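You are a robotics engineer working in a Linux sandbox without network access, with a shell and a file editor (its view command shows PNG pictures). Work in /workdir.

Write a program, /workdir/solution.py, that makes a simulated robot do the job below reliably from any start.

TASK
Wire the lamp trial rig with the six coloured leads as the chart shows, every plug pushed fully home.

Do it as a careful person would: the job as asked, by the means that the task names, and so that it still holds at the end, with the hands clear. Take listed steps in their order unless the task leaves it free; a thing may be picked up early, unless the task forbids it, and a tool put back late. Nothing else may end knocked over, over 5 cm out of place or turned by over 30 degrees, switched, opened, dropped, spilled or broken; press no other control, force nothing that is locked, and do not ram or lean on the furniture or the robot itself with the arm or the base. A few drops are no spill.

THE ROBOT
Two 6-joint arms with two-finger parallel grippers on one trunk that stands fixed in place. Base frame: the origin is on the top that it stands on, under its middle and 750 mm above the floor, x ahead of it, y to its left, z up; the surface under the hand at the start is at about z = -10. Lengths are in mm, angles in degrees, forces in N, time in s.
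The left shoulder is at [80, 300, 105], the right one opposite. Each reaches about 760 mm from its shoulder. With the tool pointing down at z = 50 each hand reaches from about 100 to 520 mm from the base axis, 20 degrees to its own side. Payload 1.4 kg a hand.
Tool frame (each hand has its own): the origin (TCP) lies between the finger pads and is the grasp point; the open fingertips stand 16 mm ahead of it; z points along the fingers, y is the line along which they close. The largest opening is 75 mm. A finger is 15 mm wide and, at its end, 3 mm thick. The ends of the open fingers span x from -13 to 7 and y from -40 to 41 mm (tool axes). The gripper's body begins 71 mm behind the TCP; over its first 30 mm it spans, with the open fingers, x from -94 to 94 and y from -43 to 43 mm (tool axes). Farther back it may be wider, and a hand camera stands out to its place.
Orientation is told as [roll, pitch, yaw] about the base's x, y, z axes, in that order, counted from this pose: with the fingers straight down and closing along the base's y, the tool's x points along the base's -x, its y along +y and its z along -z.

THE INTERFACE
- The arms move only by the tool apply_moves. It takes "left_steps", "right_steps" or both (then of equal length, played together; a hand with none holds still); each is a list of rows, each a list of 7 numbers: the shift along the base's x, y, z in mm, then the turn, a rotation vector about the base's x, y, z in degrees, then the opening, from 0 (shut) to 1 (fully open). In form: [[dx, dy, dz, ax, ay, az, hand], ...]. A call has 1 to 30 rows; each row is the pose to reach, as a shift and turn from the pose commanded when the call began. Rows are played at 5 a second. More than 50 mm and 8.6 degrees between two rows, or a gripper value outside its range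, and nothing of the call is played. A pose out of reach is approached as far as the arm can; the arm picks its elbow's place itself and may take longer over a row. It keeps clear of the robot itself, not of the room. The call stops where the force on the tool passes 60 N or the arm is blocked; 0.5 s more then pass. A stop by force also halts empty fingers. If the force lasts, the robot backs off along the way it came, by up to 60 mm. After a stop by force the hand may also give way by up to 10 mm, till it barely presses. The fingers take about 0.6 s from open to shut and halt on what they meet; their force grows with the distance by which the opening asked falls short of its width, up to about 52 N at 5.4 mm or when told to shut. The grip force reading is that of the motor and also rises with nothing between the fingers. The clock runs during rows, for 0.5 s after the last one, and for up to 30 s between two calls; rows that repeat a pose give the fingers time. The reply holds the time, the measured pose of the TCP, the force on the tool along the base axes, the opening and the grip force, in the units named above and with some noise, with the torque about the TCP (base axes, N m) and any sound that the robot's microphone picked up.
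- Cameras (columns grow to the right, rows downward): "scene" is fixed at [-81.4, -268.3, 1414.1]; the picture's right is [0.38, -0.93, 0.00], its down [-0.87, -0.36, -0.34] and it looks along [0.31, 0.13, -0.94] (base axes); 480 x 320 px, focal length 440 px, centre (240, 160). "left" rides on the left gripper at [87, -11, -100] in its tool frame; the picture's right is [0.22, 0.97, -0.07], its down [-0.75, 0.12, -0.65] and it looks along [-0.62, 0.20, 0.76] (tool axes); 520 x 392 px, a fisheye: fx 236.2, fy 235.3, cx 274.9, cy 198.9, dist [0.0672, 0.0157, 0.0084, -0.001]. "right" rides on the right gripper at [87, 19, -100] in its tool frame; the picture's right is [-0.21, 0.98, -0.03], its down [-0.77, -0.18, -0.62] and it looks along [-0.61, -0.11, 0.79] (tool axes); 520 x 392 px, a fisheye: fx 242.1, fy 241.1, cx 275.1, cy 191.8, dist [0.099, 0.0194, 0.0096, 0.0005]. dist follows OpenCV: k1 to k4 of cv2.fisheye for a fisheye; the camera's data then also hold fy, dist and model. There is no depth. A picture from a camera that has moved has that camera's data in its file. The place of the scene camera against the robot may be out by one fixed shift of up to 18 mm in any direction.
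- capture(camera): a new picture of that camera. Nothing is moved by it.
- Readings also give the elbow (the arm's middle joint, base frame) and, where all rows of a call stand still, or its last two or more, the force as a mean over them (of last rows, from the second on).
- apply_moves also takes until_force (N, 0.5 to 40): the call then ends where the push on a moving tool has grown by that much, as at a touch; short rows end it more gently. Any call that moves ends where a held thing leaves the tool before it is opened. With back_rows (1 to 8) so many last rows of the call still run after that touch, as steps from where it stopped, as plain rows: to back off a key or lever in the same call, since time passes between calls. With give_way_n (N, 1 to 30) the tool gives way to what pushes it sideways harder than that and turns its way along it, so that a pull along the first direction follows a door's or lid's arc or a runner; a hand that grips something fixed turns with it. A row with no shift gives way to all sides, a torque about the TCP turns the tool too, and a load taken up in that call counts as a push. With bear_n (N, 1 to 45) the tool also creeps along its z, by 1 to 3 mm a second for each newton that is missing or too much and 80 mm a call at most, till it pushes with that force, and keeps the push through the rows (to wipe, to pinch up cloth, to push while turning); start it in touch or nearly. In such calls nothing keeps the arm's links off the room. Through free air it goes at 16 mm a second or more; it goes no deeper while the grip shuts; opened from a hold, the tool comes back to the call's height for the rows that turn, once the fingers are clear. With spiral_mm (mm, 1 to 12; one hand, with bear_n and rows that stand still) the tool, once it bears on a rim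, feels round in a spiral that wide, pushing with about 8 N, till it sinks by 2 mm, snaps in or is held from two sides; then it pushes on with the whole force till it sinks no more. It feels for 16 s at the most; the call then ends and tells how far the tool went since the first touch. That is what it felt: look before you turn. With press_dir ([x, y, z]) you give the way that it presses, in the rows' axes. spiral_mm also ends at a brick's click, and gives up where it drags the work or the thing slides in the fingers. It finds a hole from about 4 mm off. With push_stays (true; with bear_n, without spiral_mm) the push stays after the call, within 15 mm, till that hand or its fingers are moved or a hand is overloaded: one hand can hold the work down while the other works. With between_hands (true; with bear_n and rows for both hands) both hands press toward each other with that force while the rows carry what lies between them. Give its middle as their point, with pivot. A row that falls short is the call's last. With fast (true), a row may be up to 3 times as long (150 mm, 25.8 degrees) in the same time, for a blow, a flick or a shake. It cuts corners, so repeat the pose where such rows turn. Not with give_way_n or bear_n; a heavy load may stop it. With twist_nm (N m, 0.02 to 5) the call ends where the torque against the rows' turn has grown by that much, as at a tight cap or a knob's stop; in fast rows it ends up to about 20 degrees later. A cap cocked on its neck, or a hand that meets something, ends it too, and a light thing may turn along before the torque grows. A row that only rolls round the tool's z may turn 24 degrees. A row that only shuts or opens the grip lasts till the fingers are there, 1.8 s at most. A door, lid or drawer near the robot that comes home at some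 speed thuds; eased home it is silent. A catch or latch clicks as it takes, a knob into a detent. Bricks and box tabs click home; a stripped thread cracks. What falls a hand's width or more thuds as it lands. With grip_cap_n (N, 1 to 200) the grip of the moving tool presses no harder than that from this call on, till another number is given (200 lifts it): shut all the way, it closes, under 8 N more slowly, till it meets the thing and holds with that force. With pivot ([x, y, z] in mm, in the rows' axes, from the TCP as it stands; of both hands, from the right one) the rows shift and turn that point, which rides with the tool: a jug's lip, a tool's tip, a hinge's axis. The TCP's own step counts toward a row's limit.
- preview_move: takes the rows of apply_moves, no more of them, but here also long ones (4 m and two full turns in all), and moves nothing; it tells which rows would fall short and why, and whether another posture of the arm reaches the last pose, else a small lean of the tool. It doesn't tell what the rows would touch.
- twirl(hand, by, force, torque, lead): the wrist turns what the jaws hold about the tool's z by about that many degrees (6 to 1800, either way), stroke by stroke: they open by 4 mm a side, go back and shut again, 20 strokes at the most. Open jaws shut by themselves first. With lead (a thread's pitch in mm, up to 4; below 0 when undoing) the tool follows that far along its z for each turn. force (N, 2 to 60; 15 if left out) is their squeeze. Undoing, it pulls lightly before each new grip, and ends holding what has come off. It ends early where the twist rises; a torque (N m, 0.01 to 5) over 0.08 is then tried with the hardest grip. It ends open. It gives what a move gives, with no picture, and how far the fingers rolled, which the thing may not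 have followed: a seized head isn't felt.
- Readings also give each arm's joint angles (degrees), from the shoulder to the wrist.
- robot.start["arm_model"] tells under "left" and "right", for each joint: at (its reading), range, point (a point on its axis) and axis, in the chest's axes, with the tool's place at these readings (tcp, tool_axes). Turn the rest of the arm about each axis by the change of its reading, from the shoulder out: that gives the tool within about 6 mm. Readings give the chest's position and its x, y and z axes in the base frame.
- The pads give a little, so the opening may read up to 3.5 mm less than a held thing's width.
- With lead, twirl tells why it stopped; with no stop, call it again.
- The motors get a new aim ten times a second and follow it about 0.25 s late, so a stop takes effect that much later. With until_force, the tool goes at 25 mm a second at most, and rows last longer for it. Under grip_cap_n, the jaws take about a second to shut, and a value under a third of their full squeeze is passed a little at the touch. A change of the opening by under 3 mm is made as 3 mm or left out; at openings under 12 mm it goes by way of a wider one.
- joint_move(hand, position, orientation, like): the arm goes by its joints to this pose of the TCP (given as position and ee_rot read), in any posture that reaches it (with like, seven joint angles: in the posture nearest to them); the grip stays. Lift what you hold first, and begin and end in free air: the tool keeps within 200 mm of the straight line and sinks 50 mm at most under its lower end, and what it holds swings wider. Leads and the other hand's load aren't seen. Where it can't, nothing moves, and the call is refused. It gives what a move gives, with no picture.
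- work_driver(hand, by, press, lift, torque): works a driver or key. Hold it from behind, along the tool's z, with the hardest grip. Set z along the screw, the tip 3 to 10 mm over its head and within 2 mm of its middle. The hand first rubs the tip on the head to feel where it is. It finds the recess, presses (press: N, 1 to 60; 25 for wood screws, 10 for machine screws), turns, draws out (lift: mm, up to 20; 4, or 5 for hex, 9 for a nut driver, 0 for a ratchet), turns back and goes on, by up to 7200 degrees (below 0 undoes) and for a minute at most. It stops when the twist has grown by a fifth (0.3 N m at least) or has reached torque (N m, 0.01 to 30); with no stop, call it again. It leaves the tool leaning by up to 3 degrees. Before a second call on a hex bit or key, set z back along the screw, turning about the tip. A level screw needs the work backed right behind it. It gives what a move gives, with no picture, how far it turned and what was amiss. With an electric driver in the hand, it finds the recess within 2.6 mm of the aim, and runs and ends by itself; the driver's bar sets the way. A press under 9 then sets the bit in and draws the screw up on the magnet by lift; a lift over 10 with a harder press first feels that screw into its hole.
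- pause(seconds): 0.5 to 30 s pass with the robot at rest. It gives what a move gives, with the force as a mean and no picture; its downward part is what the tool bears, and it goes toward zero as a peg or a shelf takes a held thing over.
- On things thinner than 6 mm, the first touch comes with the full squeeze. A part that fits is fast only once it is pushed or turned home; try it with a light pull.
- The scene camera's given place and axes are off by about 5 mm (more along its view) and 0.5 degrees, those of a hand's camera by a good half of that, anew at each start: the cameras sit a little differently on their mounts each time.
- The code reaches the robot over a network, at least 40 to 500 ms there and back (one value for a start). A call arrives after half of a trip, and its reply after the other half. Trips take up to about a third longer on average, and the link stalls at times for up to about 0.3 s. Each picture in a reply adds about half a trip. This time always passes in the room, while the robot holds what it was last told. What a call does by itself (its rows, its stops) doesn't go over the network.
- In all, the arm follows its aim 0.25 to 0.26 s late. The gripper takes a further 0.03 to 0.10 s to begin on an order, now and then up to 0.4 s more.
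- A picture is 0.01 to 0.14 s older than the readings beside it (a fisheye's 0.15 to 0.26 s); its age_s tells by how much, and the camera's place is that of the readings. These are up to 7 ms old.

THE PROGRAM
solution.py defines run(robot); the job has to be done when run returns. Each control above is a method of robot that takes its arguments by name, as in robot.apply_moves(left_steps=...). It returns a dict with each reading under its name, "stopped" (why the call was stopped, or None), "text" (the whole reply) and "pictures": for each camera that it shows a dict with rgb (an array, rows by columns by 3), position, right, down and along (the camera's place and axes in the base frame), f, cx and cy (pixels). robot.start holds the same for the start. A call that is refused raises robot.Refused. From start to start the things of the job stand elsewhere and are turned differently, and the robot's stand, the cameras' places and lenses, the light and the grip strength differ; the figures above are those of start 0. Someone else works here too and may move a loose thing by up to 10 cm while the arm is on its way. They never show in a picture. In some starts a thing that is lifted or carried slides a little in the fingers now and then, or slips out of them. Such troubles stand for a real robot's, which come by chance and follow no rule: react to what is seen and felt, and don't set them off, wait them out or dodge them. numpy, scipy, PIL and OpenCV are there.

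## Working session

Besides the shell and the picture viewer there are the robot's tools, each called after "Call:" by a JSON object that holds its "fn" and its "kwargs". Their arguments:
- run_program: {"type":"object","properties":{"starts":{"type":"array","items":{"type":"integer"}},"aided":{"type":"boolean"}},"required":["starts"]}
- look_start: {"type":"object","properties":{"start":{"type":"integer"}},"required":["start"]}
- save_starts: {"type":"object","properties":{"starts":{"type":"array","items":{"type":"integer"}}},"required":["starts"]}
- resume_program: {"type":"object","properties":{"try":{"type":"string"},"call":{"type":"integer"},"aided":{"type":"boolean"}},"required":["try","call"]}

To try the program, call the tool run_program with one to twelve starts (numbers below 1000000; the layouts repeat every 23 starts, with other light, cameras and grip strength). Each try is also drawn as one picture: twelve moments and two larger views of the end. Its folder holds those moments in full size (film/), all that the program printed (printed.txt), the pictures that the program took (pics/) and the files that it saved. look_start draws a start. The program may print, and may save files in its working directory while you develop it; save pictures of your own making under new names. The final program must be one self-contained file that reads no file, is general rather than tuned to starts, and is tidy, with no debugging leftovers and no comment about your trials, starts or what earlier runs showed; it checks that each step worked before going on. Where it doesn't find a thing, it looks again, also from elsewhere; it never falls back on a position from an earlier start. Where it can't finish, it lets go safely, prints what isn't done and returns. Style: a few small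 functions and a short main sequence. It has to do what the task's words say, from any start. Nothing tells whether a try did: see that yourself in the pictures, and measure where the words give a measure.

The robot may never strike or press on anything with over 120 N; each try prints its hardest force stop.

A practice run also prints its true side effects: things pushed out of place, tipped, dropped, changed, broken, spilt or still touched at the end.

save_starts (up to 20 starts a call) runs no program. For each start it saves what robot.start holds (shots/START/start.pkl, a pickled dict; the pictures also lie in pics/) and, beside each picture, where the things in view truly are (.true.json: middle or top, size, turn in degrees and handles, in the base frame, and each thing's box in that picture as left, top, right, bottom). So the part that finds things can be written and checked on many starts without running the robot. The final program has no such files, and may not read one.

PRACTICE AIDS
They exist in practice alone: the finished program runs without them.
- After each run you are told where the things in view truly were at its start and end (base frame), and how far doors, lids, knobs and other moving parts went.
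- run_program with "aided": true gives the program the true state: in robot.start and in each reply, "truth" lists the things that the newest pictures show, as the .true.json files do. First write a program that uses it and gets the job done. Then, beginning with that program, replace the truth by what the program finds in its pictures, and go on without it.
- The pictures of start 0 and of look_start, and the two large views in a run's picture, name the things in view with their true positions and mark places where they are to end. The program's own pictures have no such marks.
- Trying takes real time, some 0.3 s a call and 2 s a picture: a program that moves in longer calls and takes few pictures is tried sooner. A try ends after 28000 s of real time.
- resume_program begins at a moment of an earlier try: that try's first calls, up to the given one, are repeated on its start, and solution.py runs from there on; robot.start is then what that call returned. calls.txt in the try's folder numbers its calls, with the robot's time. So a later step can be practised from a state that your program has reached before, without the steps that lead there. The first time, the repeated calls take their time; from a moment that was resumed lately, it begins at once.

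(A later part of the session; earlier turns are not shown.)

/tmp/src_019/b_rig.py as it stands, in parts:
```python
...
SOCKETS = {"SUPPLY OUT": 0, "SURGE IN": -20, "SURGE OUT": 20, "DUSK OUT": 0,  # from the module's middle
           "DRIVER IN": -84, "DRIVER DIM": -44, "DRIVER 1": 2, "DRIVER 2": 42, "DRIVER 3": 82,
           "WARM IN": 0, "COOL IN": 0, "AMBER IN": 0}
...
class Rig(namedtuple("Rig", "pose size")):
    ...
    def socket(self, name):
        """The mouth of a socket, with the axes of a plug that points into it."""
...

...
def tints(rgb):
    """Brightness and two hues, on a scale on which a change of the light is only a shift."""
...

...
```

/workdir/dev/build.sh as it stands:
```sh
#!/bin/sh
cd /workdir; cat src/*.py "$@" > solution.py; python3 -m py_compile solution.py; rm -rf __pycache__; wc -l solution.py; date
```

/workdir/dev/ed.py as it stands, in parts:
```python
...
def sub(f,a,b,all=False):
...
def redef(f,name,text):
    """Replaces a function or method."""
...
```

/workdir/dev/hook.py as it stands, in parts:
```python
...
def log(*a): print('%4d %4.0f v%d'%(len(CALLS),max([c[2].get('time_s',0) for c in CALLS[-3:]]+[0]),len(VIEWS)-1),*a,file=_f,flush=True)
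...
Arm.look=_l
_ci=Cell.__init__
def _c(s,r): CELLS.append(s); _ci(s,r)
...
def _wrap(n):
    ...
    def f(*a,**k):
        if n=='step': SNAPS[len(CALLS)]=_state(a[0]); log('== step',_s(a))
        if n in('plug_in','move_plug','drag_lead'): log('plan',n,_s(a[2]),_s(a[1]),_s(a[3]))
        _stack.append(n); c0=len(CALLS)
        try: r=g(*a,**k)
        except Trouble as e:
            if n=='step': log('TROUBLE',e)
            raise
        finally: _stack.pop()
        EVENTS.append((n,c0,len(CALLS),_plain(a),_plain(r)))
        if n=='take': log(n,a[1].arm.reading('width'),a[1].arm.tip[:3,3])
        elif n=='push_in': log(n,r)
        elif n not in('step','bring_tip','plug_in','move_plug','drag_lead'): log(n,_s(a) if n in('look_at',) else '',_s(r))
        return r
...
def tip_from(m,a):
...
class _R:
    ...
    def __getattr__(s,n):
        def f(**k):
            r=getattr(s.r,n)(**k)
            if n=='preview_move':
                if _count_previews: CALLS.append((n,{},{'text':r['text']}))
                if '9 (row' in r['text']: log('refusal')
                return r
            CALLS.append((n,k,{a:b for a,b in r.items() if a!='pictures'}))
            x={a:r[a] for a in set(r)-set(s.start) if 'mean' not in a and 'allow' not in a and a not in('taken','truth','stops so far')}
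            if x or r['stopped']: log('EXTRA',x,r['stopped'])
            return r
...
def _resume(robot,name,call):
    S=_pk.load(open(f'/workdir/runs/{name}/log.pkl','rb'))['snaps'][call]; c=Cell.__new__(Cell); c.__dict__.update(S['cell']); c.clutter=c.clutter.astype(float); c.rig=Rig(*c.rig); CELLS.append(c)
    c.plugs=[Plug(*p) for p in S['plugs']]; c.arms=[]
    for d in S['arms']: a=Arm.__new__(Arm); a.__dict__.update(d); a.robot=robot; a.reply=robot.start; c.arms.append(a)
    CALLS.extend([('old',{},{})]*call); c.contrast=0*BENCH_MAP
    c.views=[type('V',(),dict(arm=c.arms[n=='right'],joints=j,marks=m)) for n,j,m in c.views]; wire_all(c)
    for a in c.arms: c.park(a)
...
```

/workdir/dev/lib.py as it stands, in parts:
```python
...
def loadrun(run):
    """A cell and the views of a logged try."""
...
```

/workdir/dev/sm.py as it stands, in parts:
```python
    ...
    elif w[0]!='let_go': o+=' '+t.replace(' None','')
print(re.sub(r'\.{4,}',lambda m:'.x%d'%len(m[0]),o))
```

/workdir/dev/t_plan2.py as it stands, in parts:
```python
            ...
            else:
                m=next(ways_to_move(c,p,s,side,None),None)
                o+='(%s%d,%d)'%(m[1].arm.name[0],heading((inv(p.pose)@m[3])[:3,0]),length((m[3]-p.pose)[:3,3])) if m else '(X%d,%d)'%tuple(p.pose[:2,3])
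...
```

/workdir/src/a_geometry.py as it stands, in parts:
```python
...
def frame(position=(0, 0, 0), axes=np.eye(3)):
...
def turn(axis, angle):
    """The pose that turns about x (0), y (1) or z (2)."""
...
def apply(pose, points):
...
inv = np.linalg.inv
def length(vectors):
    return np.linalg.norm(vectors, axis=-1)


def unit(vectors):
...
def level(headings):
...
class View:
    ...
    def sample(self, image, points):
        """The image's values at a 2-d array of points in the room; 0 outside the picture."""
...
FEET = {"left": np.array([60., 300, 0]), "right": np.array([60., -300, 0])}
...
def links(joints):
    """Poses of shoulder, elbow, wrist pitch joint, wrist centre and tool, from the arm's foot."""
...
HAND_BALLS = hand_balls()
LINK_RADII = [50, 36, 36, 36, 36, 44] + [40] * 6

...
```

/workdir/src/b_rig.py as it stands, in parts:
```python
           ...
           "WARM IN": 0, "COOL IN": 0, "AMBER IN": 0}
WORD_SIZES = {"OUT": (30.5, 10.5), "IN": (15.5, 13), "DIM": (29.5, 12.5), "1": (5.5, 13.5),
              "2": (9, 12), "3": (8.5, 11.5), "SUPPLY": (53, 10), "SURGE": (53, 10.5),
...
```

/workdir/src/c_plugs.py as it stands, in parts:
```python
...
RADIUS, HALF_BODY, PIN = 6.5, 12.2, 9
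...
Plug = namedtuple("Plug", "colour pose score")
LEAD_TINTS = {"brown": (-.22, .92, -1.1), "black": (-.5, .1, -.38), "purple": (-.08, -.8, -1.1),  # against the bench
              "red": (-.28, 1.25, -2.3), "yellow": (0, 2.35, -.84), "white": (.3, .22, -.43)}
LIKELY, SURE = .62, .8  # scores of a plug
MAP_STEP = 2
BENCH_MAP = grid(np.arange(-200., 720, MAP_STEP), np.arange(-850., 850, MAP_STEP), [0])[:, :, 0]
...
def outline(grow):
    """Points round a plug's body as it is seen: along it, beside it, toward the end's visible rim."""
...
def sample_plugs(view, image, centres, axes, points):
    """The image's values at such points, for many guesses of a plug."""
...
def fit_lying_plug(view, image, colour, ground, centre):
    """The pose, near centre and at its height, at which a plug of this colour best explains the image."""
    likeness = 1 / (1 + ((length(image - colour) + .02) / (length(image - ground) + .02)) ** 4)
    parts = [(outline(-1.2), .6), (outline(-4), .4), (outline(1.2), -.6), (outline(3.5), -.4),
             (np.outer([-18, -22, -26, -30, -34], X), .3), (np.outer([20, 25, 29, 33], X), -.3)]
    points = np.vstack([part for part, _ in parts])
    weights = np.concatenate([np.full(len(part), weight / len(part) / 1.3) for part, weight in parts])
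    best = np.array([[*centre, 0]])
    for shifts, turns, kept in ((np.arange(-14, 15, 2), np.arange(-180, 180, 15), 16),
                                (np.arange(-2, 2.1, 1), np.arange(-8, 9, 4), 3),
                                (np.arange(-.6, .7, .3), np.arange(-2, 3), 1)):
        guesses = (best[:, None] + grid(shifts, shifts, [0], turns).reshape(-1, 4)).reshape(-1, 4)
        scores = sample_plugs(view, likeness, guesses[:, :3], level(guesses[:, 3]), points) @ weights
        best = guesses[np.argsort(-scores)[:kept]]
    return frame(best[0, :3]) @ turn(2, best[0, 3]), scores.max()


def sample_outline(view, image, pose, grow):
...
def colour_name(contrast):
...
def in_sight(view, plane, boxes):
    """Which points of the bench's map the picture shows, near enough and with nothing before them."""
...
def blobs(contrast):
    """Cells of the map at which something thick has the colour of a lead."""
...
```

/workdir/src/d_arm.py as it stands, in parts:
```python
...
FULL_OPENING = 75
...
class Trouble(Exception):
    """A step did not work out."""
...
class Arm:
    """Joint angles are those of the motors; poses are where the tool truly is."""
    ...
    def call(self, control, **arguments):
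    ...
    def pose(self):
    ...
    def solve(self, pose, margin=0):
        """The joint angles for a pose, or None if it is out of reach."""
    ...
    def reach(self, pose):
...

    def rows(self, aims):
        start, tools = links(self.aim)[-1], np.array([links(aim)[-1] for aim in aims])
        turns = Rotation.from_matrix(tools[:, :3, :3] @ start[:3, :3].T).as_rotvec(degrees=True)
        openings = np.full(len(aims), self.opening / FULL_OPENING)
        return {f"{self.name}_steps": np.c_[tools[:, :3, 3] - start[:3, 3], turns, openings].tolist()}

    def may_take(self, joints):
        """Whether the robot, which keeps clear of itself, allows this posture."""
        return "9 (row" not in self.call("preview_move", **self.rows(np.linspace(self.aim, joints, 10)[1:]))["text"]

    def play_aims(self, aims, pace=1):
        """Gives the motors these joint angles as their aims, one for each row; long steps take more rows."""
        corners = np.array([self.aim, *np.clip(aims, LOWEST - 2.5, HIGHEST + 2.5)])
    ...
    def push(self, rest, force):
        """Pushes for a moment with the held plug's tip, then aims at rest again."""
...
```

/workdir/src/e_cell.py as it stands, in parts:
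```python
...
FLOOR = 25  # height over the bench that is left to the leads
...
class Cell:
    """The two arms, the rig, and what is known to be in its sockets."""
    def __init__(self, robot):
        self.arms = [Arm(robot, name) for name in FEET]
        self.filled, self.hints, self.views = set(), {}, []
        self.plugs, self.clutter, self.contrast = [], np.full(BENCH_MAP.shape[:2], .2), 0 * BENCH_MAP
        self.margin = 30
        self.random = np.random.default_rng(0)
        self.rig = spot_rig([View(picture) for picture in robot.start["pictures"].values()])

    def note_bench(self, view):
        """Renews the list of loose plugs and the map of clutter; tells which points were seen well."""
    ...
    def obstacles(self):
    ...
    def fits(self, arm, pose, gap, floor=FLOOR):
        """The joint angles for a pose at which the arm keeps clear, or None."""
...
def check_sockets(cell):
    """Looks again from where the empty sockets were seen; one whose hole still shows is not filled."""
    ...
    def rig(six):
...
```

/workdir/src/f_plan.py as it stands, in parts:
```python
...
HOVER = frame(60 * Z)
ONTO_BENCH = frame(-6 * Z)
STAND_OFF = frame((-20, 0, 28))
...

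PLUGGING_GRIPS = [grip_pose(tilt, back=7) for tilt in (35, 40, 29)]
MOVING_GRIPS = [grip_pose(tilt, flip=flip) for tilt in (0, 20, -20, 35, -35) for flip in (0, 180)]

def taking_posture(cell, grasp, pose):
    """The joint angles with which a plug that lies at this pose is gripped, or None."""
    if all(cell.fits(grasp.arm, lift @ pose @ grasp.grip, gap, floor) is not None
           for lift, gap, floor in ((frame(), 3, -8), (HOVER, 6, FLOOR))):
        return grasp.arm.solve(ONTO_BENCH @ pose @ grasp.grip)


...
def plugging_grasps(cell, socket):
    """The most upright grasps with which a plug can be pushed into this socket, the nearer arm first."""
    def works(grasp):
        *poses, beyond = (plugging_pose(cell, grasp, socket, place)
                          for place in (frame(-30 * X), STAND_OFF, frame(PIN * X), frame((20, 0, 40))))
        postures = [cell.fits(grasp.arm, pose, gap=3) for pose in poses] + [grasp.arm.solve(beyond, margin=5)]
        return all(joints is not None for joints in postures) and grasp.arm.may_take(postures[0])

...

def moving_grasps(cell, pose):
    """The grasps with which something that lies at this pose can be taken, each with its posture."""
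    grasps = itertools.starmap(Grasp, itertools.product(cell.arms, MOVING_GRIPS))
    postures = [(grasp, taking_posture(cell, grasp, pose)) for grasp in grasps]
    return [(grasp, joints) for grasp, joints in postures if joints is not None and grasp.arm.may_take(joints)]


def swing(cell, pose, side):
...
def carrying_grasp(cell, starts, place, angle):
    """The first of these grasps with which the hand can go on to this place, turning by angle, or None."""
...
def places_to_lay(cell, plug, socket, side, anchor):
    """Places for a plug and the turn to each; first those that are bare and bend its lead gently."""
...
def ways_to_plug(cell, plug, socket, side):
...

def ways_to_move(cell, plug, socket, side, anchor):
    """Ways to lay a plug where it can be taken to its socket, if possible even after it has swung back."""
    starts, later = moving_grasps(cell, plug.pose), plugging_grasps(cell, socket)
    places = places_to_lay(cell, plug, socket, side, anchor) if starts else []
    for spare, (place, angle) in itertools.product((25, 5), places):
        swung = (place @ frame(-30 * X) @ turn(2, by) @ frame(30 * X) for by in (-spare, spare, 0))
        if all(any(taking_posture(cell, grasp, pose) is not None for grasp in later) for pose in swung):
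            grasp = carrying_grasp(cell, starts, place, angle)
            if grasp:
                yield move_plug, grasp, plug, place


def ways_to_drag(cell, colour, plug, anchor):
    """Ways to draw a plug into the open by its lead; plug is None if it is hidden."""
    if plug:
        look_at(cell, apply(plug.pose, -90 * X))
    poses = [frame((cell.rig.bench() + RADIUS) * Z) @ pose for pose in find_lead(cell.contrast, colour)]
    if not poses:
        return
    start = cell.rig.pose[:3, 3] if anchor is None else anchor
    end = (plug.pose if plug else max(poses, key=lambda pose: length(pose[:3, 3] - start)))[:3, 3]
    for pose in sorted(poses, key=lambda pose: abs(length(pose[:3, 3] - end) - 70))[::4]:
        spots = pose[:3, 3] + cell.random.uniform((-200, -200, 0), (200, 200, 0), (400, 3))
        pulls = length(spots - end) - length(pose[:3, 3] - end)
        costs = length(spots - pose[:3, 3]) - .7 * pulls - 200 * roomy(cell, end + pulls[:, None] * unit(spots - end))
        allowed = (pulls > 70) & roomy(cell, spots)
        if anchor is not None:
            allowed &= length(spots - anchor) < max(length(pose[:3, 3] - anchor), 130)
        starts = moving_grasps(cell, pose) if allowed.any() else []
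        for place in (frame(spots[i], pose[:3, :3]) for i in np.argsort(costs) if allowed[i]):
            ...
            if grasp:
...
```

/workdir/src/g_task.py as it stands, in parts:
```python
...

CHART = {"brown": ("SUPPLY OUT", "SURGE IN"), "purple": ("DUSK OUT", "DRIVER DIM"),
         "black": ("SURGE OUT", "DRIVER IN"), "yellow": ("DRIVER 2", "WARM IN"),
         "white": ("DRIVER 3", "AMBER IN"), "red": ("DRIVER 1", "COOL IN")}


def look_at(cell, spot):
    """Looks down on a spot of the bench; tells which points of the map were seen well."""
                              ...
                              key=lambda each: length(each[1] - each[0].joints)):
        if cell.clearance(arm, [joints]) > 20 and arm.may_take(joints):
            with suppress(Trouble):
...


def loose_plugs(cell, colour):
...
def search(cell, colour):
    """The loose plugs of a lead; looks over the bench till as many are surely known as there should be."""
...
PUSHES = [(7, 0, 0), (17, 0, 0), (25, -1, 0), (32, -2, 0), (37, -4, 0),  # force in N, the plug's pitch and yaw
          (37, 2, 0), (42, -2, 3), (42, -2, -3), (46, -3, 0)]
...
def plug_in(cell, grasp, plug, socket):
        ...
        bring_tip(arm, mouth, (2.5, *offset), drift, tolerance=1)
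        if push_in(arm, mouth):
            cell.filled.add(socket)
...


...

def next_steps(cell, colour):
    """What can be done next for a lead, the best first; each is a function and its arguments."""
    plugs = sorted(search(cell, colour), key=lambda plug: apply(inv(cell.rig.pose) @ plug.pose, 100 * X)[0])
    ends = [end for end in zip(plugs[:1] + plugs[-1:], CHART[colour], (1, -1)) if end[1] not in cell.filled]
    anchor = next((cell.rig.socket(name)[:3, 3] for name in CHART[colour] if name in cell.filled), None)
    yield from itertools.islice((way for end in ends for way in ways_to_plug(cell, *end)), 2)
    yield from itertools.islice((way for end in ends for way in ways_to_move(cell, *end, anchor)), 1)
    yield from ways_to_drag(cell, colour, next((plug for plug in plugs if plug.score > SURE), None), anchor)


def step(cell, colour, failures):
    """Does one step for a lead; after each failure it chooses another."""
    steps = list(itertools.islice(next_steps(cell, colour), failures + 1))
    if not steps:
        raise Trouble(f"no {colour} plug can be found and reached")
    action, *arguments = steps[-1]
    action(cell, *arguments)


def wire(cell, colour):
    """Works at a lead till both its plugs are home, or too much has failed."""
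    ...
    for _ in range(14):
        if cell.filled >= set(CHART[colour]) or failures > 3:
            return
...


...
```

View /workdir/v/a.png

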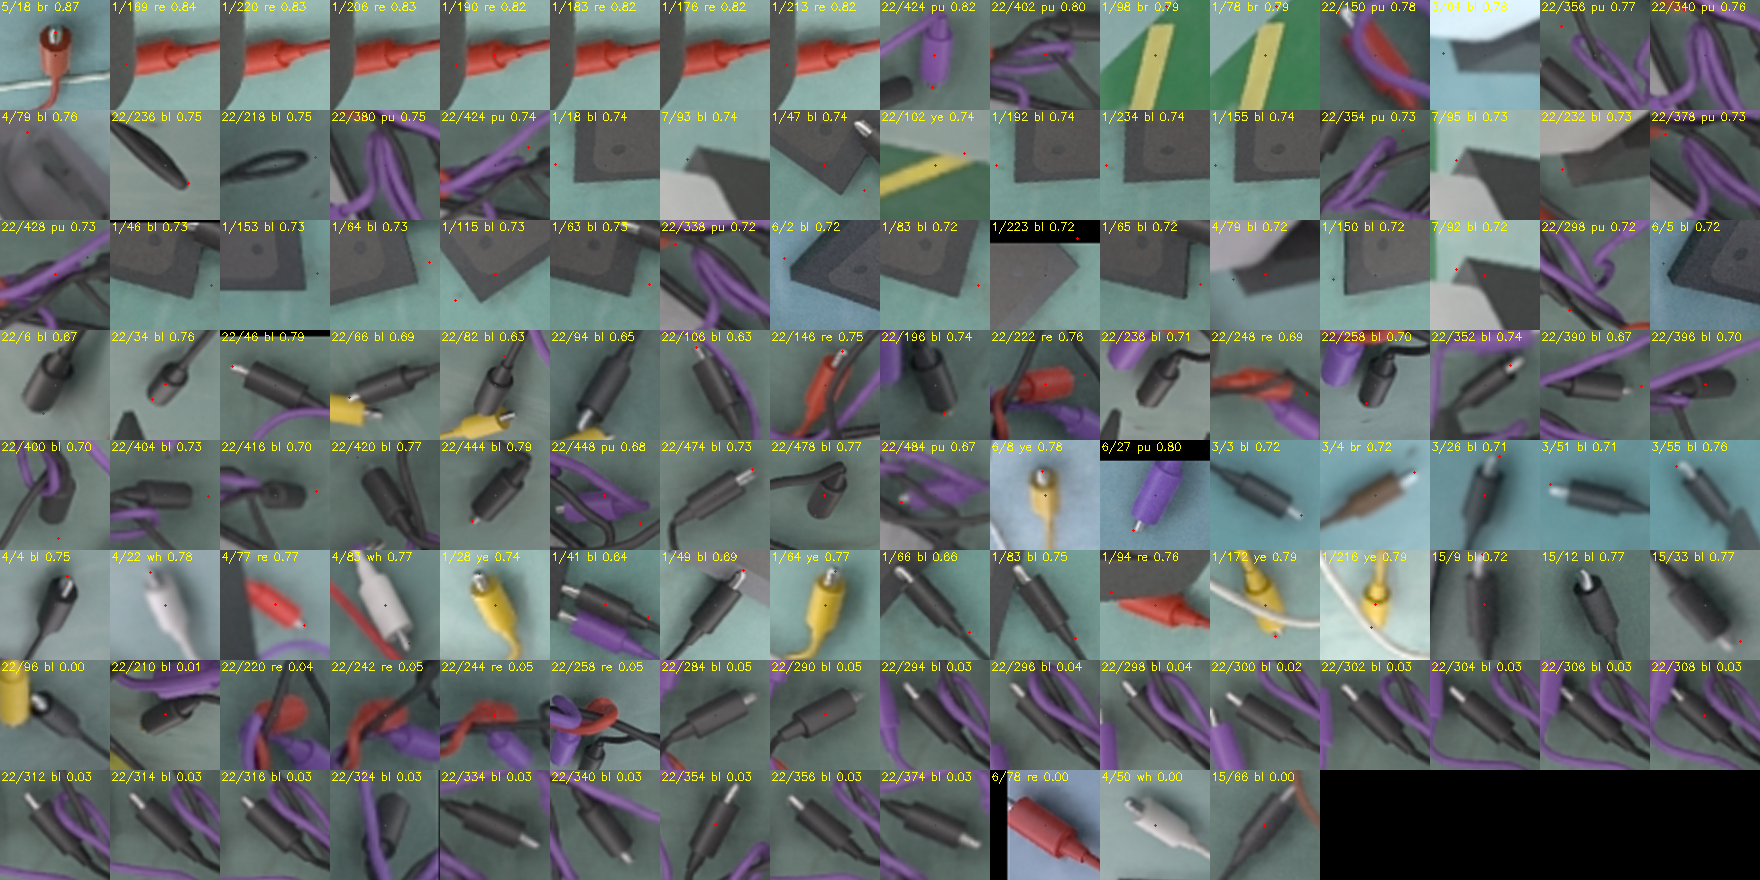

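```bash
cd /workdir/dev && cat > t_sc2.py <<'E'
from t_sc import *
S=[o for o in O if o[3].colour!='white']; y=np.array([o[4]==o[3].colour for o in S]); blk=np.array([o[3].colour=='black' for o in S])
parts=[outline(-1.2),outline(-4),outline(1.2),outline(3.5),np.outer([-18,-22,-26,-30,-34],X),np.outer([20,25,29,33],X)]
D=[]
for o in S:
    v,p=o[2:4]; im=tints(v.rgb); D.append([sample_plugs(v,im,p.pose[None,:3,3],p.pose[None,:3,0],q)[0] for q in parts]+[np.median(sample_outline(v,im,p.pose,g),0) for g in(-4,2.5)])
D=[np.array(d) for d in zip(*D)]; col,gr=D[-2][:,None],D[-1][:,None]
def rep(n,s):
    f=np.sort(s[~y&blk])[::-1]; fo=np.sort(s[~y&~blk])[::-1]
    print('%-22s'%n,'black true',np.percentile(s[y&blk],[5,25,50]),'false',f[[0,3,10,30]],'above f3 %.2f'%np.mean(s[y&blk]>f[3]),'| other true',np.percentile(s[y&~blk],[2,5,25]),'false',fo[[9,12,20]])
for wb in (1,.6):
 for cap in (9,.8,.6):
  W=np.array([wb,1,1])
  L=[1/(1+((length((d-col)*W)+.02)/(np.minimum(length((d-gr)*W),cap*length((col-gr)*W))+.02))**4) for d in D[:6]]
  base=sum(w*l.mean(1) for w,l in zip((.6,.4,-.6,-.4,.3,-.3),L))/1.3
  sides=np.stack([L[3][:,11::2].mean(1),L[3][:,12::2].mean(1)],1)
  rep(f'{wb} {cap}',base); rep(f'{wb} {cap} maxside',base-.2*sides.max(1))
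E
python3 t_sc2.py
```

```text
1 9                    black true [0.68 0.8  0.87] false [0.79 0.77 0.74 0.72] above f3 0.82 | other true [0.79 0.85 0.93] false [0.81 0.79 0.74]
1 9 maxside            black true [0.64 0.78 0.87] false [0.79 0.74 0.66 0.54] above f3 0.82 | other true [0.79 0.85 0.92] false [0.81 0.78 0.72]
1 0.8                  black true [0.63 0.74 0.81] false [0.79 0.76 0.74 0.72] above f3 0.70 | other true [0.78 0.84 0.92] false [0.81 0.79 0.75]
1 0.8 maxside          black true [0.61 0.73 0.81] false [0.76 0.73 0.64 0.54] above f3 0.76 | other true [0.78 0.84 0.92] false [0.81 0.77 0.72]
1 0.6                  black true [0.53 0.66 0.74] false [0.79 0.75 0.74 0.71] above f3 0.45 | other true [0.76 0.83 0.91] false [0.8  0.78 0.73]
1 0.6 maxside          black true [0.53 0.65 0.73] false [0.77 0.71 0.63 0.53] above f3 0.60 | other true [0.76 0.83 0.91] false [0.8  0.74 0.71]
0.6 9                  black true [0.65 0.76 0.84] false [0.77 0.75 0.74 0.71] above f3 0.79 | other true [0.79 0.85 0.93] false [0.82 0.8  0.75]
0.6 9 maxside          black true [0.61 0.75 0.84] false [0.77 0.65 0.56 0.53] above f3 0.92 | other true [0.79 0.85 0.93] false [0.82 0.79 0.73]
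0.6 0.8                black true [0.62 0.75 0.82] false [0.75 0.74 0.74 0.71] above f3 0.77 | other true [0.78 0.84 0.93] false [0.81 0.79 0.76]
0.6 0.8 maxside        black true [0.61 0.74 0.81] false [0.74 0.66 0.59 0.54] above f3 0.91 | other true [0.78 0.84 0.93] false [0.81 0.78 0.73]
0.6 0.6                black true [0.56 0.69 0.75] false [0.76 0.74 0.73 0.7 ] above f3 0.57 | other true [0.76 0.83 0.92] false [0.81 0.79 0.74]
0.6 0.6 maxside        black true [0.55 0.68 0.75] false [0.7  0.66 0.58 0.53] above f3 0.79 | other true [0.76 0.83 0.92] false [0.8  0.75 0.72]
```

```bash
cd /workdir/dev && cat > t_why.py <<'E'
from t_sc import *
runs={}
for run,i,v,p,_ in Ms:
    if p.colour!='black' or i in range(296,318): continue
    if run not in runs: runs.clear(); runs[run]=loadrun(run)
    c,V,C=runs[run]; view=V[i]; c.filled=view.filled
    plane = BENCH_MAP + (c.rig.bench() + RADIUS) * Z; seen = in_sight(view, plane, c.obstacles())
    image, flat = tints(view.rgb), cv2.medianBlur(view.sample(view.rgb, plane), 3)
    around = cv2.blur(flat * (1. * seen[..., None]), (45, 45)) / (cv2.blur(1. * seen, (45, 45))[..., None] + 1e-6)
    flat[~seen] = around[~seen]
    bench = tints(cv2.medianBlur(flat, 41)); contrast = (tints(flat) - bench) * seen[..., None]; B=blobs(contrast)
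    print(run,i,len(B),end=': ')
    for a,b in B:
        if length((plane[a,b]-p.pose[:3,3])[:2])>20: continue
        colour = tints(np.median(flat[max(a - 2, 0):a + 3, max(b - 2, 0):b + 3], (0, 1)))
        pose, s = fit_lying_plug(view, image, colour, bench[a,b], plane[a,b])
        colour, shadow = (np.median(sample_outline(view, image, pose, grow), 0) for grow in (-4, 2.5))
        print('%.2f'%s,colour-bench[a,b],colour_name(colour-bench[a,b]),'%.2f'%fit_lying_plug(view, image, colour, shadow, pose[:3, 3])[1],end=' | ')
    print()
E
python3 t_why.py
```

```text
023_start22 96 7: 0.61 [-0.25 -0.   -0.28] black 0.60 | 
023_start22 210 8: 
023_start22 284 16: 
023_start22 290 14: 0.85 [-0.15  0.1  -0.28] None 0.87 | 
023_start22 294 12: 0.58 [-0.17  0.2  -0.16] None 0.59 | 0.65 [-0.17 -0.24 -0.39] None 0.64 | 
023_start22 324 13: 0.60 [-0.01 -0.15 -0.71] None 0.60 | 
023_start22 334 8: 
023_start22 340 14: 0.60 [-0.2  0.2 -0.2] None 0.69 | 
023_start22 354 7: 
023_start22 356 11: 0.77 [-0.23  0.2  -0.17] None 0.84 | 
023_start22 374 9: 
023_start15 66 5: 0.64 [-0.13  0.08 -0.39] None 0.64 | 
```

```bash
cd /workdir/dev && cat > /tmp/a.py <<'E'
import sys; sys.path.insert(0,'/workdir/dev')
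from t_sc import *
import collections
D=collections.defaultdict(list)
for run,i,v,p,lab in O:
    if lab==p.colour or p.colour=='white' and p.score>.85:
        im=tints(v.rgb); D[p.colour,run].append(np.median(sample_outline(v,im,p.pose,-4),0)-np.median(np.vstack([sample_outline(v,im,p.pose,g) for g in (12,20,28)]),0))
for k in sorted(D):
    if k[0] in('black','white','brown','red'): print(k,len(D[k]),np.median(D[k],0),np.percentile(D[k],10,0),np.percentile(D[k],90,0))
E
python3 /tmp/a.py
```

```text
('black', '015_start2') 52 [-0.4   0.09 -0.34] [-0.54  0.06 -0.39] [-0.28  0.12 -0.25]
('black', '015_start5') 11 [-0.52  0.21 -0.35] [-0.62  0.19 -0.4 ] [-0.39  0.24 -0.28]
('black', '019_start3') 15 [-0.36  0.24 -0.49] [-0.6   0.19 -0.6 ] [-0.33  0.29 -0.4 ]
('black', '019_start4') 24 [-0.4   0.08 -0.36] [-0.53  0.06 -0.47] [-0.33  0.12 -0.27]
('black', '019_start7') 22 [-0.42  0.15 -0.43] [-0.54  0.12 -0.49] [-0.32  0.18 -0.35]
('black', '023_start1') 29 [-0.42  0.16 -0.53] [-0.6   0.1  -0.61] [-0.33  0.17 -0.41]
('black', '023_start15') 26 [-0.33 -0.   -0.34] [-0.66 -0.03 -0.4 ] [-0.24  0.02 -0.2 ]
('black', '023_start22') 64 [-0.35  0.06 -0.38] [-0.48  0.02 -0.42] [-0.25  0.07 -0.3 ]
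('black', '023_start6') 34 [-0.46  0.29 -0.37] [-0.57  0.22 -0.46] [-0.39  0.34 -0.27]
('brown', '015_start2') 23 [-0.14  0.8  -1.08] [-0.19  0.66 -1.18] [-0.07  1.02 -0.92]
('brown', '015_start5') 17 [-0.21  1.02 -0.99] [-0.31  0.85 -1.13] [-0.11  1.11 -0.84]
('brown', '019_start3') 21 [-0.19  1.06 -1.24] [-0.33  0.87 -1.32] [-0.14  1.2  -0.95]
('brown', '019_start4') 26 [-0.22  0.88 -1.12] [-0.31  0.72 -1.26] [-0.17  0.97 -0.91]
('brown', '019_start7') 23 [-0.2   0.85 -1.03] [-0.37  0.69 -1.15] [-0.13  0.99 -0.88]
('brown', '023_start1') 17 [-0.25  0.88 -1.19] [-0.33  0.73 -1.32] [-0.22  1.06 -1.01]
('brown', '023_start15') 20 [-0.11  0.76 -0.96] [-0.19  0.62 -1.09] [-0.06  0.88 -0.8 ]
('brown', '023_start22') 7 [-0.16  0.73 -0.86] [-0.27  0.67 -1.03] [-0.12  0.93 -0.82]
('brown', '023_start6') 48 [-0.24  1.05 -1.14] [-0.36  0.95 -1.22] [-0.21  1.17 -1.02]
('red', '015_start2') 38 [-0.25  1.17 -2.4 ] [-0.42  0.75 -2.79] [-0.16  1.42 -2.04]
('red', '015_start5') 7 [-0.36  1.67 -2.27] [-0.44  1.33 -2.4 ] [-0.24  1.81 -2.09]
('red', '019_start3') 20 [-0.13  1.19 -2.36] [-0.28  0.95 -2.59] [-0.1   1.48 -1.95]
('red', '019_start4') 31 [-0.27  1.24 -2.49] [-0.35  1.01 -2.67] [-0.18  1.37 -2.24]
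('red', '019_start7') 31 [-0.19  0.92 -2.27] [-0.37  0.77 -2.46] [-0.1   1.29 -1.89]
('red', '023_start1') 51 [-0.48  1.64 -2.53] [-0.57  1.32 -2.66] [-0.25  1.73 -2.21]
('red', '023_start15') 29 [-0.13  1.34 -2.32] [-0.24  1.   -2.57] [-0.03  1.55 -1.85]
('red', '023_start22') 57 [-0.11  1.31 -2.29] [-0.2   1.18 -2.45] [-0.05  1.54 -2.02]
('red', '023_start6') 60 [-0.27  1.38 -2.23] [-0.55  1.09 -2.45] [-0.21  1.57 -1.91]
('white', '015_start2') 14 [ 0.39  0.24 -0.44] [ 0.29  0.17 -0.49] [ 0.41  0.28 -0.35]
('white', '015_start5') 12 [ 0.29  0.3  -0.4 ] [ 0.16  0.26 -0.46] [ 0.31  0.34 -0.3 ]
('white', '019_start3') 26 [ 0.35  0.3  -0.56] [ 0.24  0.25 -0.67] [ 0.38  0.36 -0.43]
('white', '019_start4') 11 [ 0.31  0.17 -0.43] [ 0.21  0.15 -0.49] [ 0.35  0.22 -0.33]
('white', '019_start7') 18 [ 0.33  0.2  -0.44] [ 0.23  0.14 -0.57] [ 0.4   0.25 -0.34]
('white', '023_start1') 22 [ 0.28  0.24 -0.56] [ 0.18  0.2  -0.61] [ 0.35  0.27 -0.41]
('white', '023_start15') 20 [ 0.42  0.08 -0.4 ] [ 0.3   0.07 -0.46] [ 0.49  0.1  -0.31]
('white', '023_start22') 26 [ 0.41  0.15 -0.45] [ 0.27  0.12 -0.5 ] [ 0.44  0.2  -0.31]
('white', '023_start6') 35 [ 0.29  0.4  -0.46] [ 0.15  0.32 -0.5 ] [ 0.33  0.45 -0.31]
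```

```bash
cd /workdir && cp -r src /tmp/src_023 && cat > /tmp/e.py <<'E'
import sys; sys.path.insert(0,'/workdir/dev')
from ed import *
sub('a','LINK_RADII = [50, ','LINK_RADII = [40, ')
sub('c','"black": (-.5, .1, -.38)','"black": (-.33, .11, -.35)')
sub('c','"white": (.3, .22, -.43)','"white": (.33, .22, -.44)')
sub('c','''        scores = sample_plugs(view, likeness, guesses[:, :3], level(guesses[:, 3]), points) @ weights
''','''        values = sample_plugs(view, likeness, guesses[:, :3], level(guesses[:, 3]), points)
        scores = values @ weights - .18 * values[:, -8:].reshape(-1, 4, 2).mean(1).max(1)  # neither side goes on
''')
sub('c','''    parts = [(outline(-1.2), .6), (outline(-4), .4), (outline(1.2), -.6), (outline(3.5), -.4),
             (np.outer([-18, -22, -26, -30, -34], X), .3), (np.outer([20, 25, 29, 33], X), -.3)]
''','''    parts = [(np.outer([-18, -22, -26, -30, -34], X), .3), (np.outer([20, 25, 29, 33], X), -.3),
             (outline(-4), .4), (outline(-1.2), .6), (outline(1.2), -.6), (outline(3.5), -.4)]
''')
sub('c','LIKELY, SURE = .62, .8','LIKELY, SURE = .58, .78')
redef('d','rows','''
    def rows(self, aims):
        start, tools = links(self.aim)[-1], np.array([links(aim)[-1] for aim in aims])
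        turns = Rotation.from_matrix(tools[:, :3, :3] @ start[:3, :3].T).as_rotvec(degrees=True)
        for before, after in zip(turns, turns[1:]):
            if length(after - before) > 180:  # past half a turn
                after -= 360 * unit(after)
        openings = np.full(len(aims), self.opening / FULL_OPENING)
        return {f"{self.name}_steps": np.c_[tools[:, :3, 3] - start[:3, 3], turns, openings].tolist()}
''')
redef('d','may_take','''
    def may_take(self, joints):
        """Whether the robot, which keeps clear of its own body, allows this posture."""
        text = self.call("preview_move", **self.rows(np.linspace(self.aim, joints, 10)[1:]))["text"]
        return not ("9 (row" in text and "body" in text)
''')
sub('f','for tilt in (35, 40, 29)','for tilt in (36, 40)')
sub('f','frame(-30 * X), STAND_OFF','frame(-24 * X), STAND_OFF')
redef('f','roomy','''
def in_bow(cell, colour, spots, spare=0):
    """Which spots lie between the rig and the bow that this lead makes once it is wired."""
    left, right = (cell.rig.socket(name)[:3, 3] for name in CHART[colour])
    local = (spots - (left + right) / 2) @ cell.rig.pose[:3, :2]
    return length(local / (length(right - left) / 2 + 20 + spare, 140 + spare)) < 1


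def fenced_in(cell, spots):
    """Which spots lie behind a wired lead; a plug lifted from there would be threaded through it."""
    return sum(in_bow(cell, colour, spots) * (cell.filled >= set(ends)) * 1 for colour, ends in CHART.items()) > 0


def roomy(cell, spots):
    """Which spots lie in the open before the rig."""
    from_foot = np.min([length(spots - foot) for foot in FEET.values()], 0)
    before_rig = (apply(inv(cell.rig.pose), spots)[:, 1] < -70) & ~fenced_in(cell, spots)
    return before_rig & (160 < from_foot) & (from_foot < 500) & (length(spots) > 140) & (spots[:, 0] > 30)
''')
redef('f','taking_posture','''
def taking_posture(cell, grasp, pose, ask=False):
    """The joint angles with which a plug that lies at this pose is gripped, or None; ask: also ask the robot."""
    if all(cell.fits(grasp.arm, lift @ pose @ grasp.grip, gap, floor) is not None
           for lift, gap, floor in ((frame(), 3, -8), (HOVER, 6, FLOOR))):
        joints = grasp.arm.solve(ONTO_BENCH @ pose @ grasp.grip)
        return None if ask and joints is not None and not grasp.arm.may_take(joints) else joints
''')
redef('f','moving_grasps','''
def moving_grasps(cell, pose):
    """The grasps with which something that lies at this pose can be taken, each with its posture."""
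    grasps = itertools.starmap(Grasp, itertools.product(cell.arms, MOVING_GRIPS))
    postures = [(grasp, taking_posture(cell, grasp, pose, ask=True)) for grasp in grasps]
    return [(grasp, joints) for grasp, joints in postures if joints is not None]
''')
redef('f','ways_to_move','''
def ways_to_move(cell, plug, socket, side, anchor):
    """Ways to lay a plug where it can be taken to its socket, if possible even after it has swung back."""
    def suits(place, spare, ask):
        swung = (place @ frame(-30 * X) @ turn(2, by) @ frame(30 * X) for by in (-spare, spare, 0))
        return all(any(taking_posture(cell, grasp, pose, ask) is not None for grasp in later) for pose in swung)

    starts, later = moving_grasps(cell, plug.pose), plugging_grasps(cell, socket)
    places = places_to_lay(cell, plug, socket, side, anchor) if starts else []
    for spare, (place, angle) in itertools.product((25, 5), places):
        grasp = suits(place, spare, ask=False) and carrying_grasp(cell, starts, place, angle)
        if grasp and suits(place, spare, ask=True):
            yield move_plug, grasp, plug, place
''')
sub('f','''    for pose in sorted(poses, key=lambda pose: abs(length(pose[:3, 3] - end) - 70))[::4]:
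''','''    poses = [pose for pose in poses if not fenced_in(cell, pose[:3, 3])]
    for pose in sorted(poses, key=lambda pose: abs(length(pose[:3, 3] - end) - 70))[::4]:
''')
sub('g','''CHART = {"brown": ("SUPPLY OUT", "SURGE IN"), "purple": ("DUSK OUT", "DRIVER DIM"),
         "black": ("SURGE OUT", "DRIVER IN"), "yellow": ("DRIVER 2", "WARM IN"),
         "white": ("DRIVER 3", "AMBER IN"), "red": ("DRIVER 1", "COOL IN")}


''','')
sub('b','''WORD_SIZES = ''','''CHART = {"brown": ("SUPPLY OUT", "SURGE IN"), "black": ("SURGE OUT", "DRIVER IN"),
         "purple": ("DUSK OUT", "DRIVER DIM"), "red": ("DRIVER 1", "COOL IN"),
         "yellow": ("DRIVER 2", "WARM IN"), "white": ("DRIVER 3", "AMBER IN")}
WORD_SIZES = ''')
redef('g','push_in','''
def push_in(cell, arm, mouth):
    """Pushes harder and harder as long as the pin sinks in; tells whether the plug snapped home."""
    arm.heard, lead, depths = "", arm.aim - arm.joints, []
    for force, pitch, yaw in PUSHES:
        plug = mouth @ frame(tip_from(mouth, arm)) @ turn(1, pitch) @ turn(2, yaw)
        with suppress(Trouble):
            arm.push(arm.reach(plug @ inv(arm.tip)) + lead, force * mouth[:3, 0])
        if "snap" in arm.heard:
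            cell.snap_force = min(cell.snap_force, force)
            return True
        depths.append(tip_from(mouth, arm)[0])
        if not min(.07 * (force - 7), 1.8) <= depths[-1] - depths[0] < PIN + 3 and force >= cell.snap_force:
            break
    return False
''')
sub('g','if push_in(arm, mouth)','if push_in(cell, arm, mouth)')
sub('e','''        self.margin = 30
''','''        self.margin = 30  # that the arms keep from everything on their way
        self.snap_force = 30  # by which a pin that is on its hole has begun to sink
''')
redef('g','next_steps','''
def next_steps(cell, colour):
    """What can be done next for a lead, the best first; each is a function and its arguments."""
    plugs = sorted(search(cell, colour), key=lambda plug: apply(inv(cell.rig.pose) @ plug.pose, 100 * X)[0])
    ends = [end for end in zip(plugs[:1] + plugs[-1:], CHART[colour], (1, -1)) if end[1] not in cell.filled]
    anchor = next((cell.rig.socket(name)[:3, 3] for name in CHART[colour] if name in cell.filled), None)
    for plug in plugs:
        if fenced_in(cell, plug.pose[:3, 3]):
            yield from itertools.islice(ways_to_drag(cell, colour, plug, anchor), 1)
    yield from itertools.islice((way for end in ends for way in ways_to_plug(cell, *end)), 2)
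    yield from itertools.islice((way for end in ends for way in ways_to_move(cell, *end, anchor)), 1)
    yield from ways_to_drag(cell, colour, next((plug for plug in plugs if plug.score > SURE), None), anchor)
''')
redef('g','step','''
def step(cell, colour, failures):
    """Does one step for a lead; from the second failure on, it chooses another each time."""
    steps = list(itertools.islice(next_steps(cell, colour), max(failures, 1)))
    if not steps:
        raise Trouble(f"no {colour} plug can be found and reached")
    action, *arguments = steps[-1]
    action(cell, *arguments)
''')
sub('g','failures > 3','failures > 4')
redef('g','wire_all','''
def precedence(cell, colour):
    """First the leads that would fence in no other plug, and of those the one nearest to the rig."""
    others = [plug for plug in cell.plugs if plug.colour != colour and plug.score > SURE]
    distances = [-(inv(cell.rig.pose) @ plug.pose)[1, 3] for plug in loose_plugs(cell, colour)[:2]]
    return sum(in_bow(cell, colour, plug.pose[:3, 3], spare=25) for plug in others), np.mean(distances or [np.inf])


def wire_all(cell):
    for _ in range(3):
        waiting = list(CHART)
        while waiting:
            waiting.sort(key=lambda colour: precedence(cell, colour))
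            wire(cell, waiting.pop(0))
        with suppress(Trouble):
            check_sockets(cell)
        if cell.filled == set(SOCKETS):
            break
''')
sub('/workdir/dev/hook.py',"if '9 (row' in r['text']: log('refusal')","if '9 (row' in r['text'] and 'body' in r['text']: log('refusal')")
sub('/workdir/dev/hook.py',"        if n=='step': SNAPS","        if n=='step' and _t.time()-_t0>3000: raise RuntimeError('dev time limit')\n        if n=='step': SNAPS")
sub('/workdir/dev/hook.py',"_ci=Cell.__init__","_mt=Arm.may_take\ndef _m(s,j): r=_mt(s,j); EVENTS.append(('may_take',len(CALLS),len(CALLS),[s.name,s.aim,j],r)); return r\nArm.may_take=_m\n_ci=Cell.__init__")
sub('/workdir/dev/sm.py',"print(re.sub(","o=re.sub('~{3,}','~~~',o).replace('pp','p')\nprint(re.sub(")
E
python3 /tmp/e.py; cat > /tmp/a.py <<'E'
exec(open('/workdir/dev/lib.py').read())
for run in ('023_start1','023_start15','023_start22','023_start6','019_start3','019_start4','019_start7'):
    c,V,C=loadrun(run); t=time.time()
    for v in V[:24]: c.note_bench(v)
    print(run,'%.1f s/view'%((time.time()-t)/24),[(k,int(precedence(c,k)[0]),'%.0f'%precedence(c,k)[1],['%.2f'%p.score for p in loose_plugs(c,k)]) for k in sorted(CHART,key=lambda k:precedence(c,k))])
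import cProfile,pstats
cProfile.run('for v in V[:10]: c.note_bench(v)','/tmp/p'); pstats.Stats('/tmp/p').sort_stats('cumtime').print_stats(14)
E
python3 /tmp/a.py | cut -c1-400
```

```text
023_start1 1.5 s/view [('brown', 0, '75', ['1.00', '0.99']), ('yellow', 0, '99', ['0.99', '0.92']), ('white', 1, '86', ['0.97', '0.88']), ('purple', 2, '186', ['0.99', '0.99']), ('black', 2, '243', ['0.93']), ('red', 2, '245', ['0.99'])]
023_start15 1.1 s/view [('yellow', 0, '66', ['0.99', '0.98']), ('brown', 0, '104', ['0.98', '0.97']), ('purple', 1, '143', ['0.98', '0.97']), ('red', 1, '182', ['0.99', '0.94']), ('white', 2, '154', ['0.92', '0.85']), ('black', 2, '287', ['0.75', '0.70'])]
023_start22 1.0 s/view [('brown', 0, '85', ['0.99', '0.99']), ('yellow', 0, '86', ['0.99', '0.99']), ('purple', 1, '157', ['0.99', '0.99']), ('black', 1, '177', ['0.93', '0.90']), ('white', 1, '185', ['0.94', '0.93']), ('red', 2, '259', ['0.99', '0.91'])]
023_start6 1.3 s/view [('brown', 0, '84', ['0.99', '0.99']), ('yellow', 1, '70', ['0.98', '0.98']), ('purple', 1, '144', ['0.99', '0.99']), ('white', 2, '140', ['0.95']), ('black', 2, '185', ['0.94', '0.93']), ('red', 2, '275', ['1.00', '1.00'])]
019_start3 1.4 s/view [('yellow', 0, '42', ['0.99', '0.95']), ('brown', 0, '92', ['0.98', '0.97']), ('purple', 1, '205', ['0.99', '0.99']), ('black', 1, '254', ['0.87', '0.86']), ('red', 1, '257', ['1.00', '1.00']), ('white', 2, '142', ['0.94', '0.93'])]
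019_start4 1.3 s/view [('yellow', 0, '54', ['0.99', '0.97']), ('brown', 0, '66', ['0.98', '0.98']), ('red', 1, '136', ['1.00']), ('purple', 1, '179', ['0.99', '0.99']), ('black', 2, '132', ['0.94', '0.93']), ('white', 2, '247', ['0.87', '0.84'])]
019_start7 1.4 s/view [('yellow', 0, '58', ['0.99', '0.81']), ('brown', 0, '81', ['0.97', '0.94']), ('purple', 1, '144', ['0.98', '0.98']), ('red', 1, '194', ['0.99', '0.99']), ('white', 2, '135', ['0.97', '0.92']), ('black', 2, '267', ['0.92', '0.91'])]
Mon Jan  4 23:20:49 2027    /tmp/p

         446512 function calls in 10.972 seconds

   Ordered by: cumulative time
   List reduced from 185 to 14 due to restriction <14>

   ncalls  tottime  percall  cumtime  percall filename:lineno(function)
        1    0.000    0.000   10.972   10.972 {built-in method builtins.exec}
        1    0.000    0.000   10.972   10.972 <string>:1(<module>)
       10    0.043    0.004   10.971    1.097 /workdir/src/e_cell.py:22(note_bench)
       10    0.155    0.016   10.482    1.048 /workdir/src/c_plugs.py:144(find_plugs)
      134    0.441    0.003    8.517    0.064 /workdir/src/c_plugs.py:40(fit_lying_plug)
      620    0.772    0.001    6.962    0.011 /workdir/src/c_plugs.py:32(sample_plugs)
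      640    0.008    0.000    6.575    0.010 /workdir/src/a_geometry.py:105(sample)
      844    2.759    0.003    6.231    0.007 /workdir/src/a_geometry.py:95(pixels)
     9680    0.015    0.000    3.557    0.000 /workdir/src/a_geometry.py:47(length)
    11774    2.903    0.000    2.903    0.000 {method 'reduce' of 'numpy.ufunc' objects}
     1218    0.868    0.001    0.868    0.001 /workdir/src/a_geometry.py:40(apply)
       10    0.018    0.002    0.851    0.085 /workdir/src/c_plugs.py:117(blobs)
       60    0.115    0.002    0.473    0.008 /workdir/src/c_plugs.py:112(strength_of)
```

```bash
cd /workdir && python3 - <<'E'
import sys; sys.path.insert(0,'/workdir/dev')
from ed import *
sub('a','return np.linalg.norm(vectors, axis=-1)','return np.sqrt(np.einsum("...i,...i", vectors, vectors))')
E
cat > /tmp/a.py <<'E'
exec(open('/workdir/dev/lib.py').read())
c,V,C=loadrun('023_start1'); t=time.time()
for v in V[:24]: c.note_bench(v)
print((time.time()-t)/24)
Arm.may_take=lambda s,j:True
for s in SOCKETS: print(s,[(g.arm.name,g.lean) for g in plugging_grasps(c,s)])
c.filled={'SUPPLY OUT','SURGE IN'}
print(fenced_in(c,np.array([250.,60,0])),fenced_in(c,np.array([[250.,60,0],[100,60,0]])))
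a=c.arms[0]; print(np.array(a.rows(np.linspace(a.aim,a.aim+(120,0,0,0,0,-100),8))['left_steps']))
E
python3 /tmp/a.py; dev/build.sh dev/hook.py
```

```text
1.1623533368110657
SUPPLY OUT [('left', 0), ('right', 0)]
SURGE IN [('left', 0), ('left', 0), ('right', 0), ('right', 0)]
SURGE OUT [('right', 0), ('right', 0), ('left', 0), ('left', 0)]
DUSK OUT [('right', 0), ('right', 0), ('left', 0), ('left', 0)]
DRIVER IN [('right', 0), ('right', 0)]
DRIVER DIM [('right', 0), ('right', 0)]
DRIVER 1 [('right', 0), ('right', 0)]
DRIVER 2 [('right', 0), ('right', 0)]
DRIVER 3 [('right', 0), ('right', 0)]
WARM IN [('right', 0), ('right', 0)]
COOL IN [('right', 0), ('right', 0)]
AMBER IN [('right', 0), ('right', 0)]
True [ True False]
[[   0.      0.      0.      0.      0.      0.      1.  ]
 [  -8.66   90.      0.12    0.15    0.2    31.43    1.  ]
 [ -38.94  177.28    0.19    0.24    0.46   62.85    1.  ]
 [ -91.73  257.38    0.22    0.27    0.77   94.28    1.  ]
 [-167.13  324.14    0.21    0.21    1.15  125.7     1.  ]
 [-263.01  369.93    0.14    0.05    1.62  157.13    1.  ]
 [-373.87  386.88    0.04   -0.26    2.21  188.55    1.  ]
 [-490.46  368.62   -0.1    -0.81    2.99  219.97    1.  ]]
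1342 solution.py
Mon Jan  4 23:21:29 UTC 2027
```

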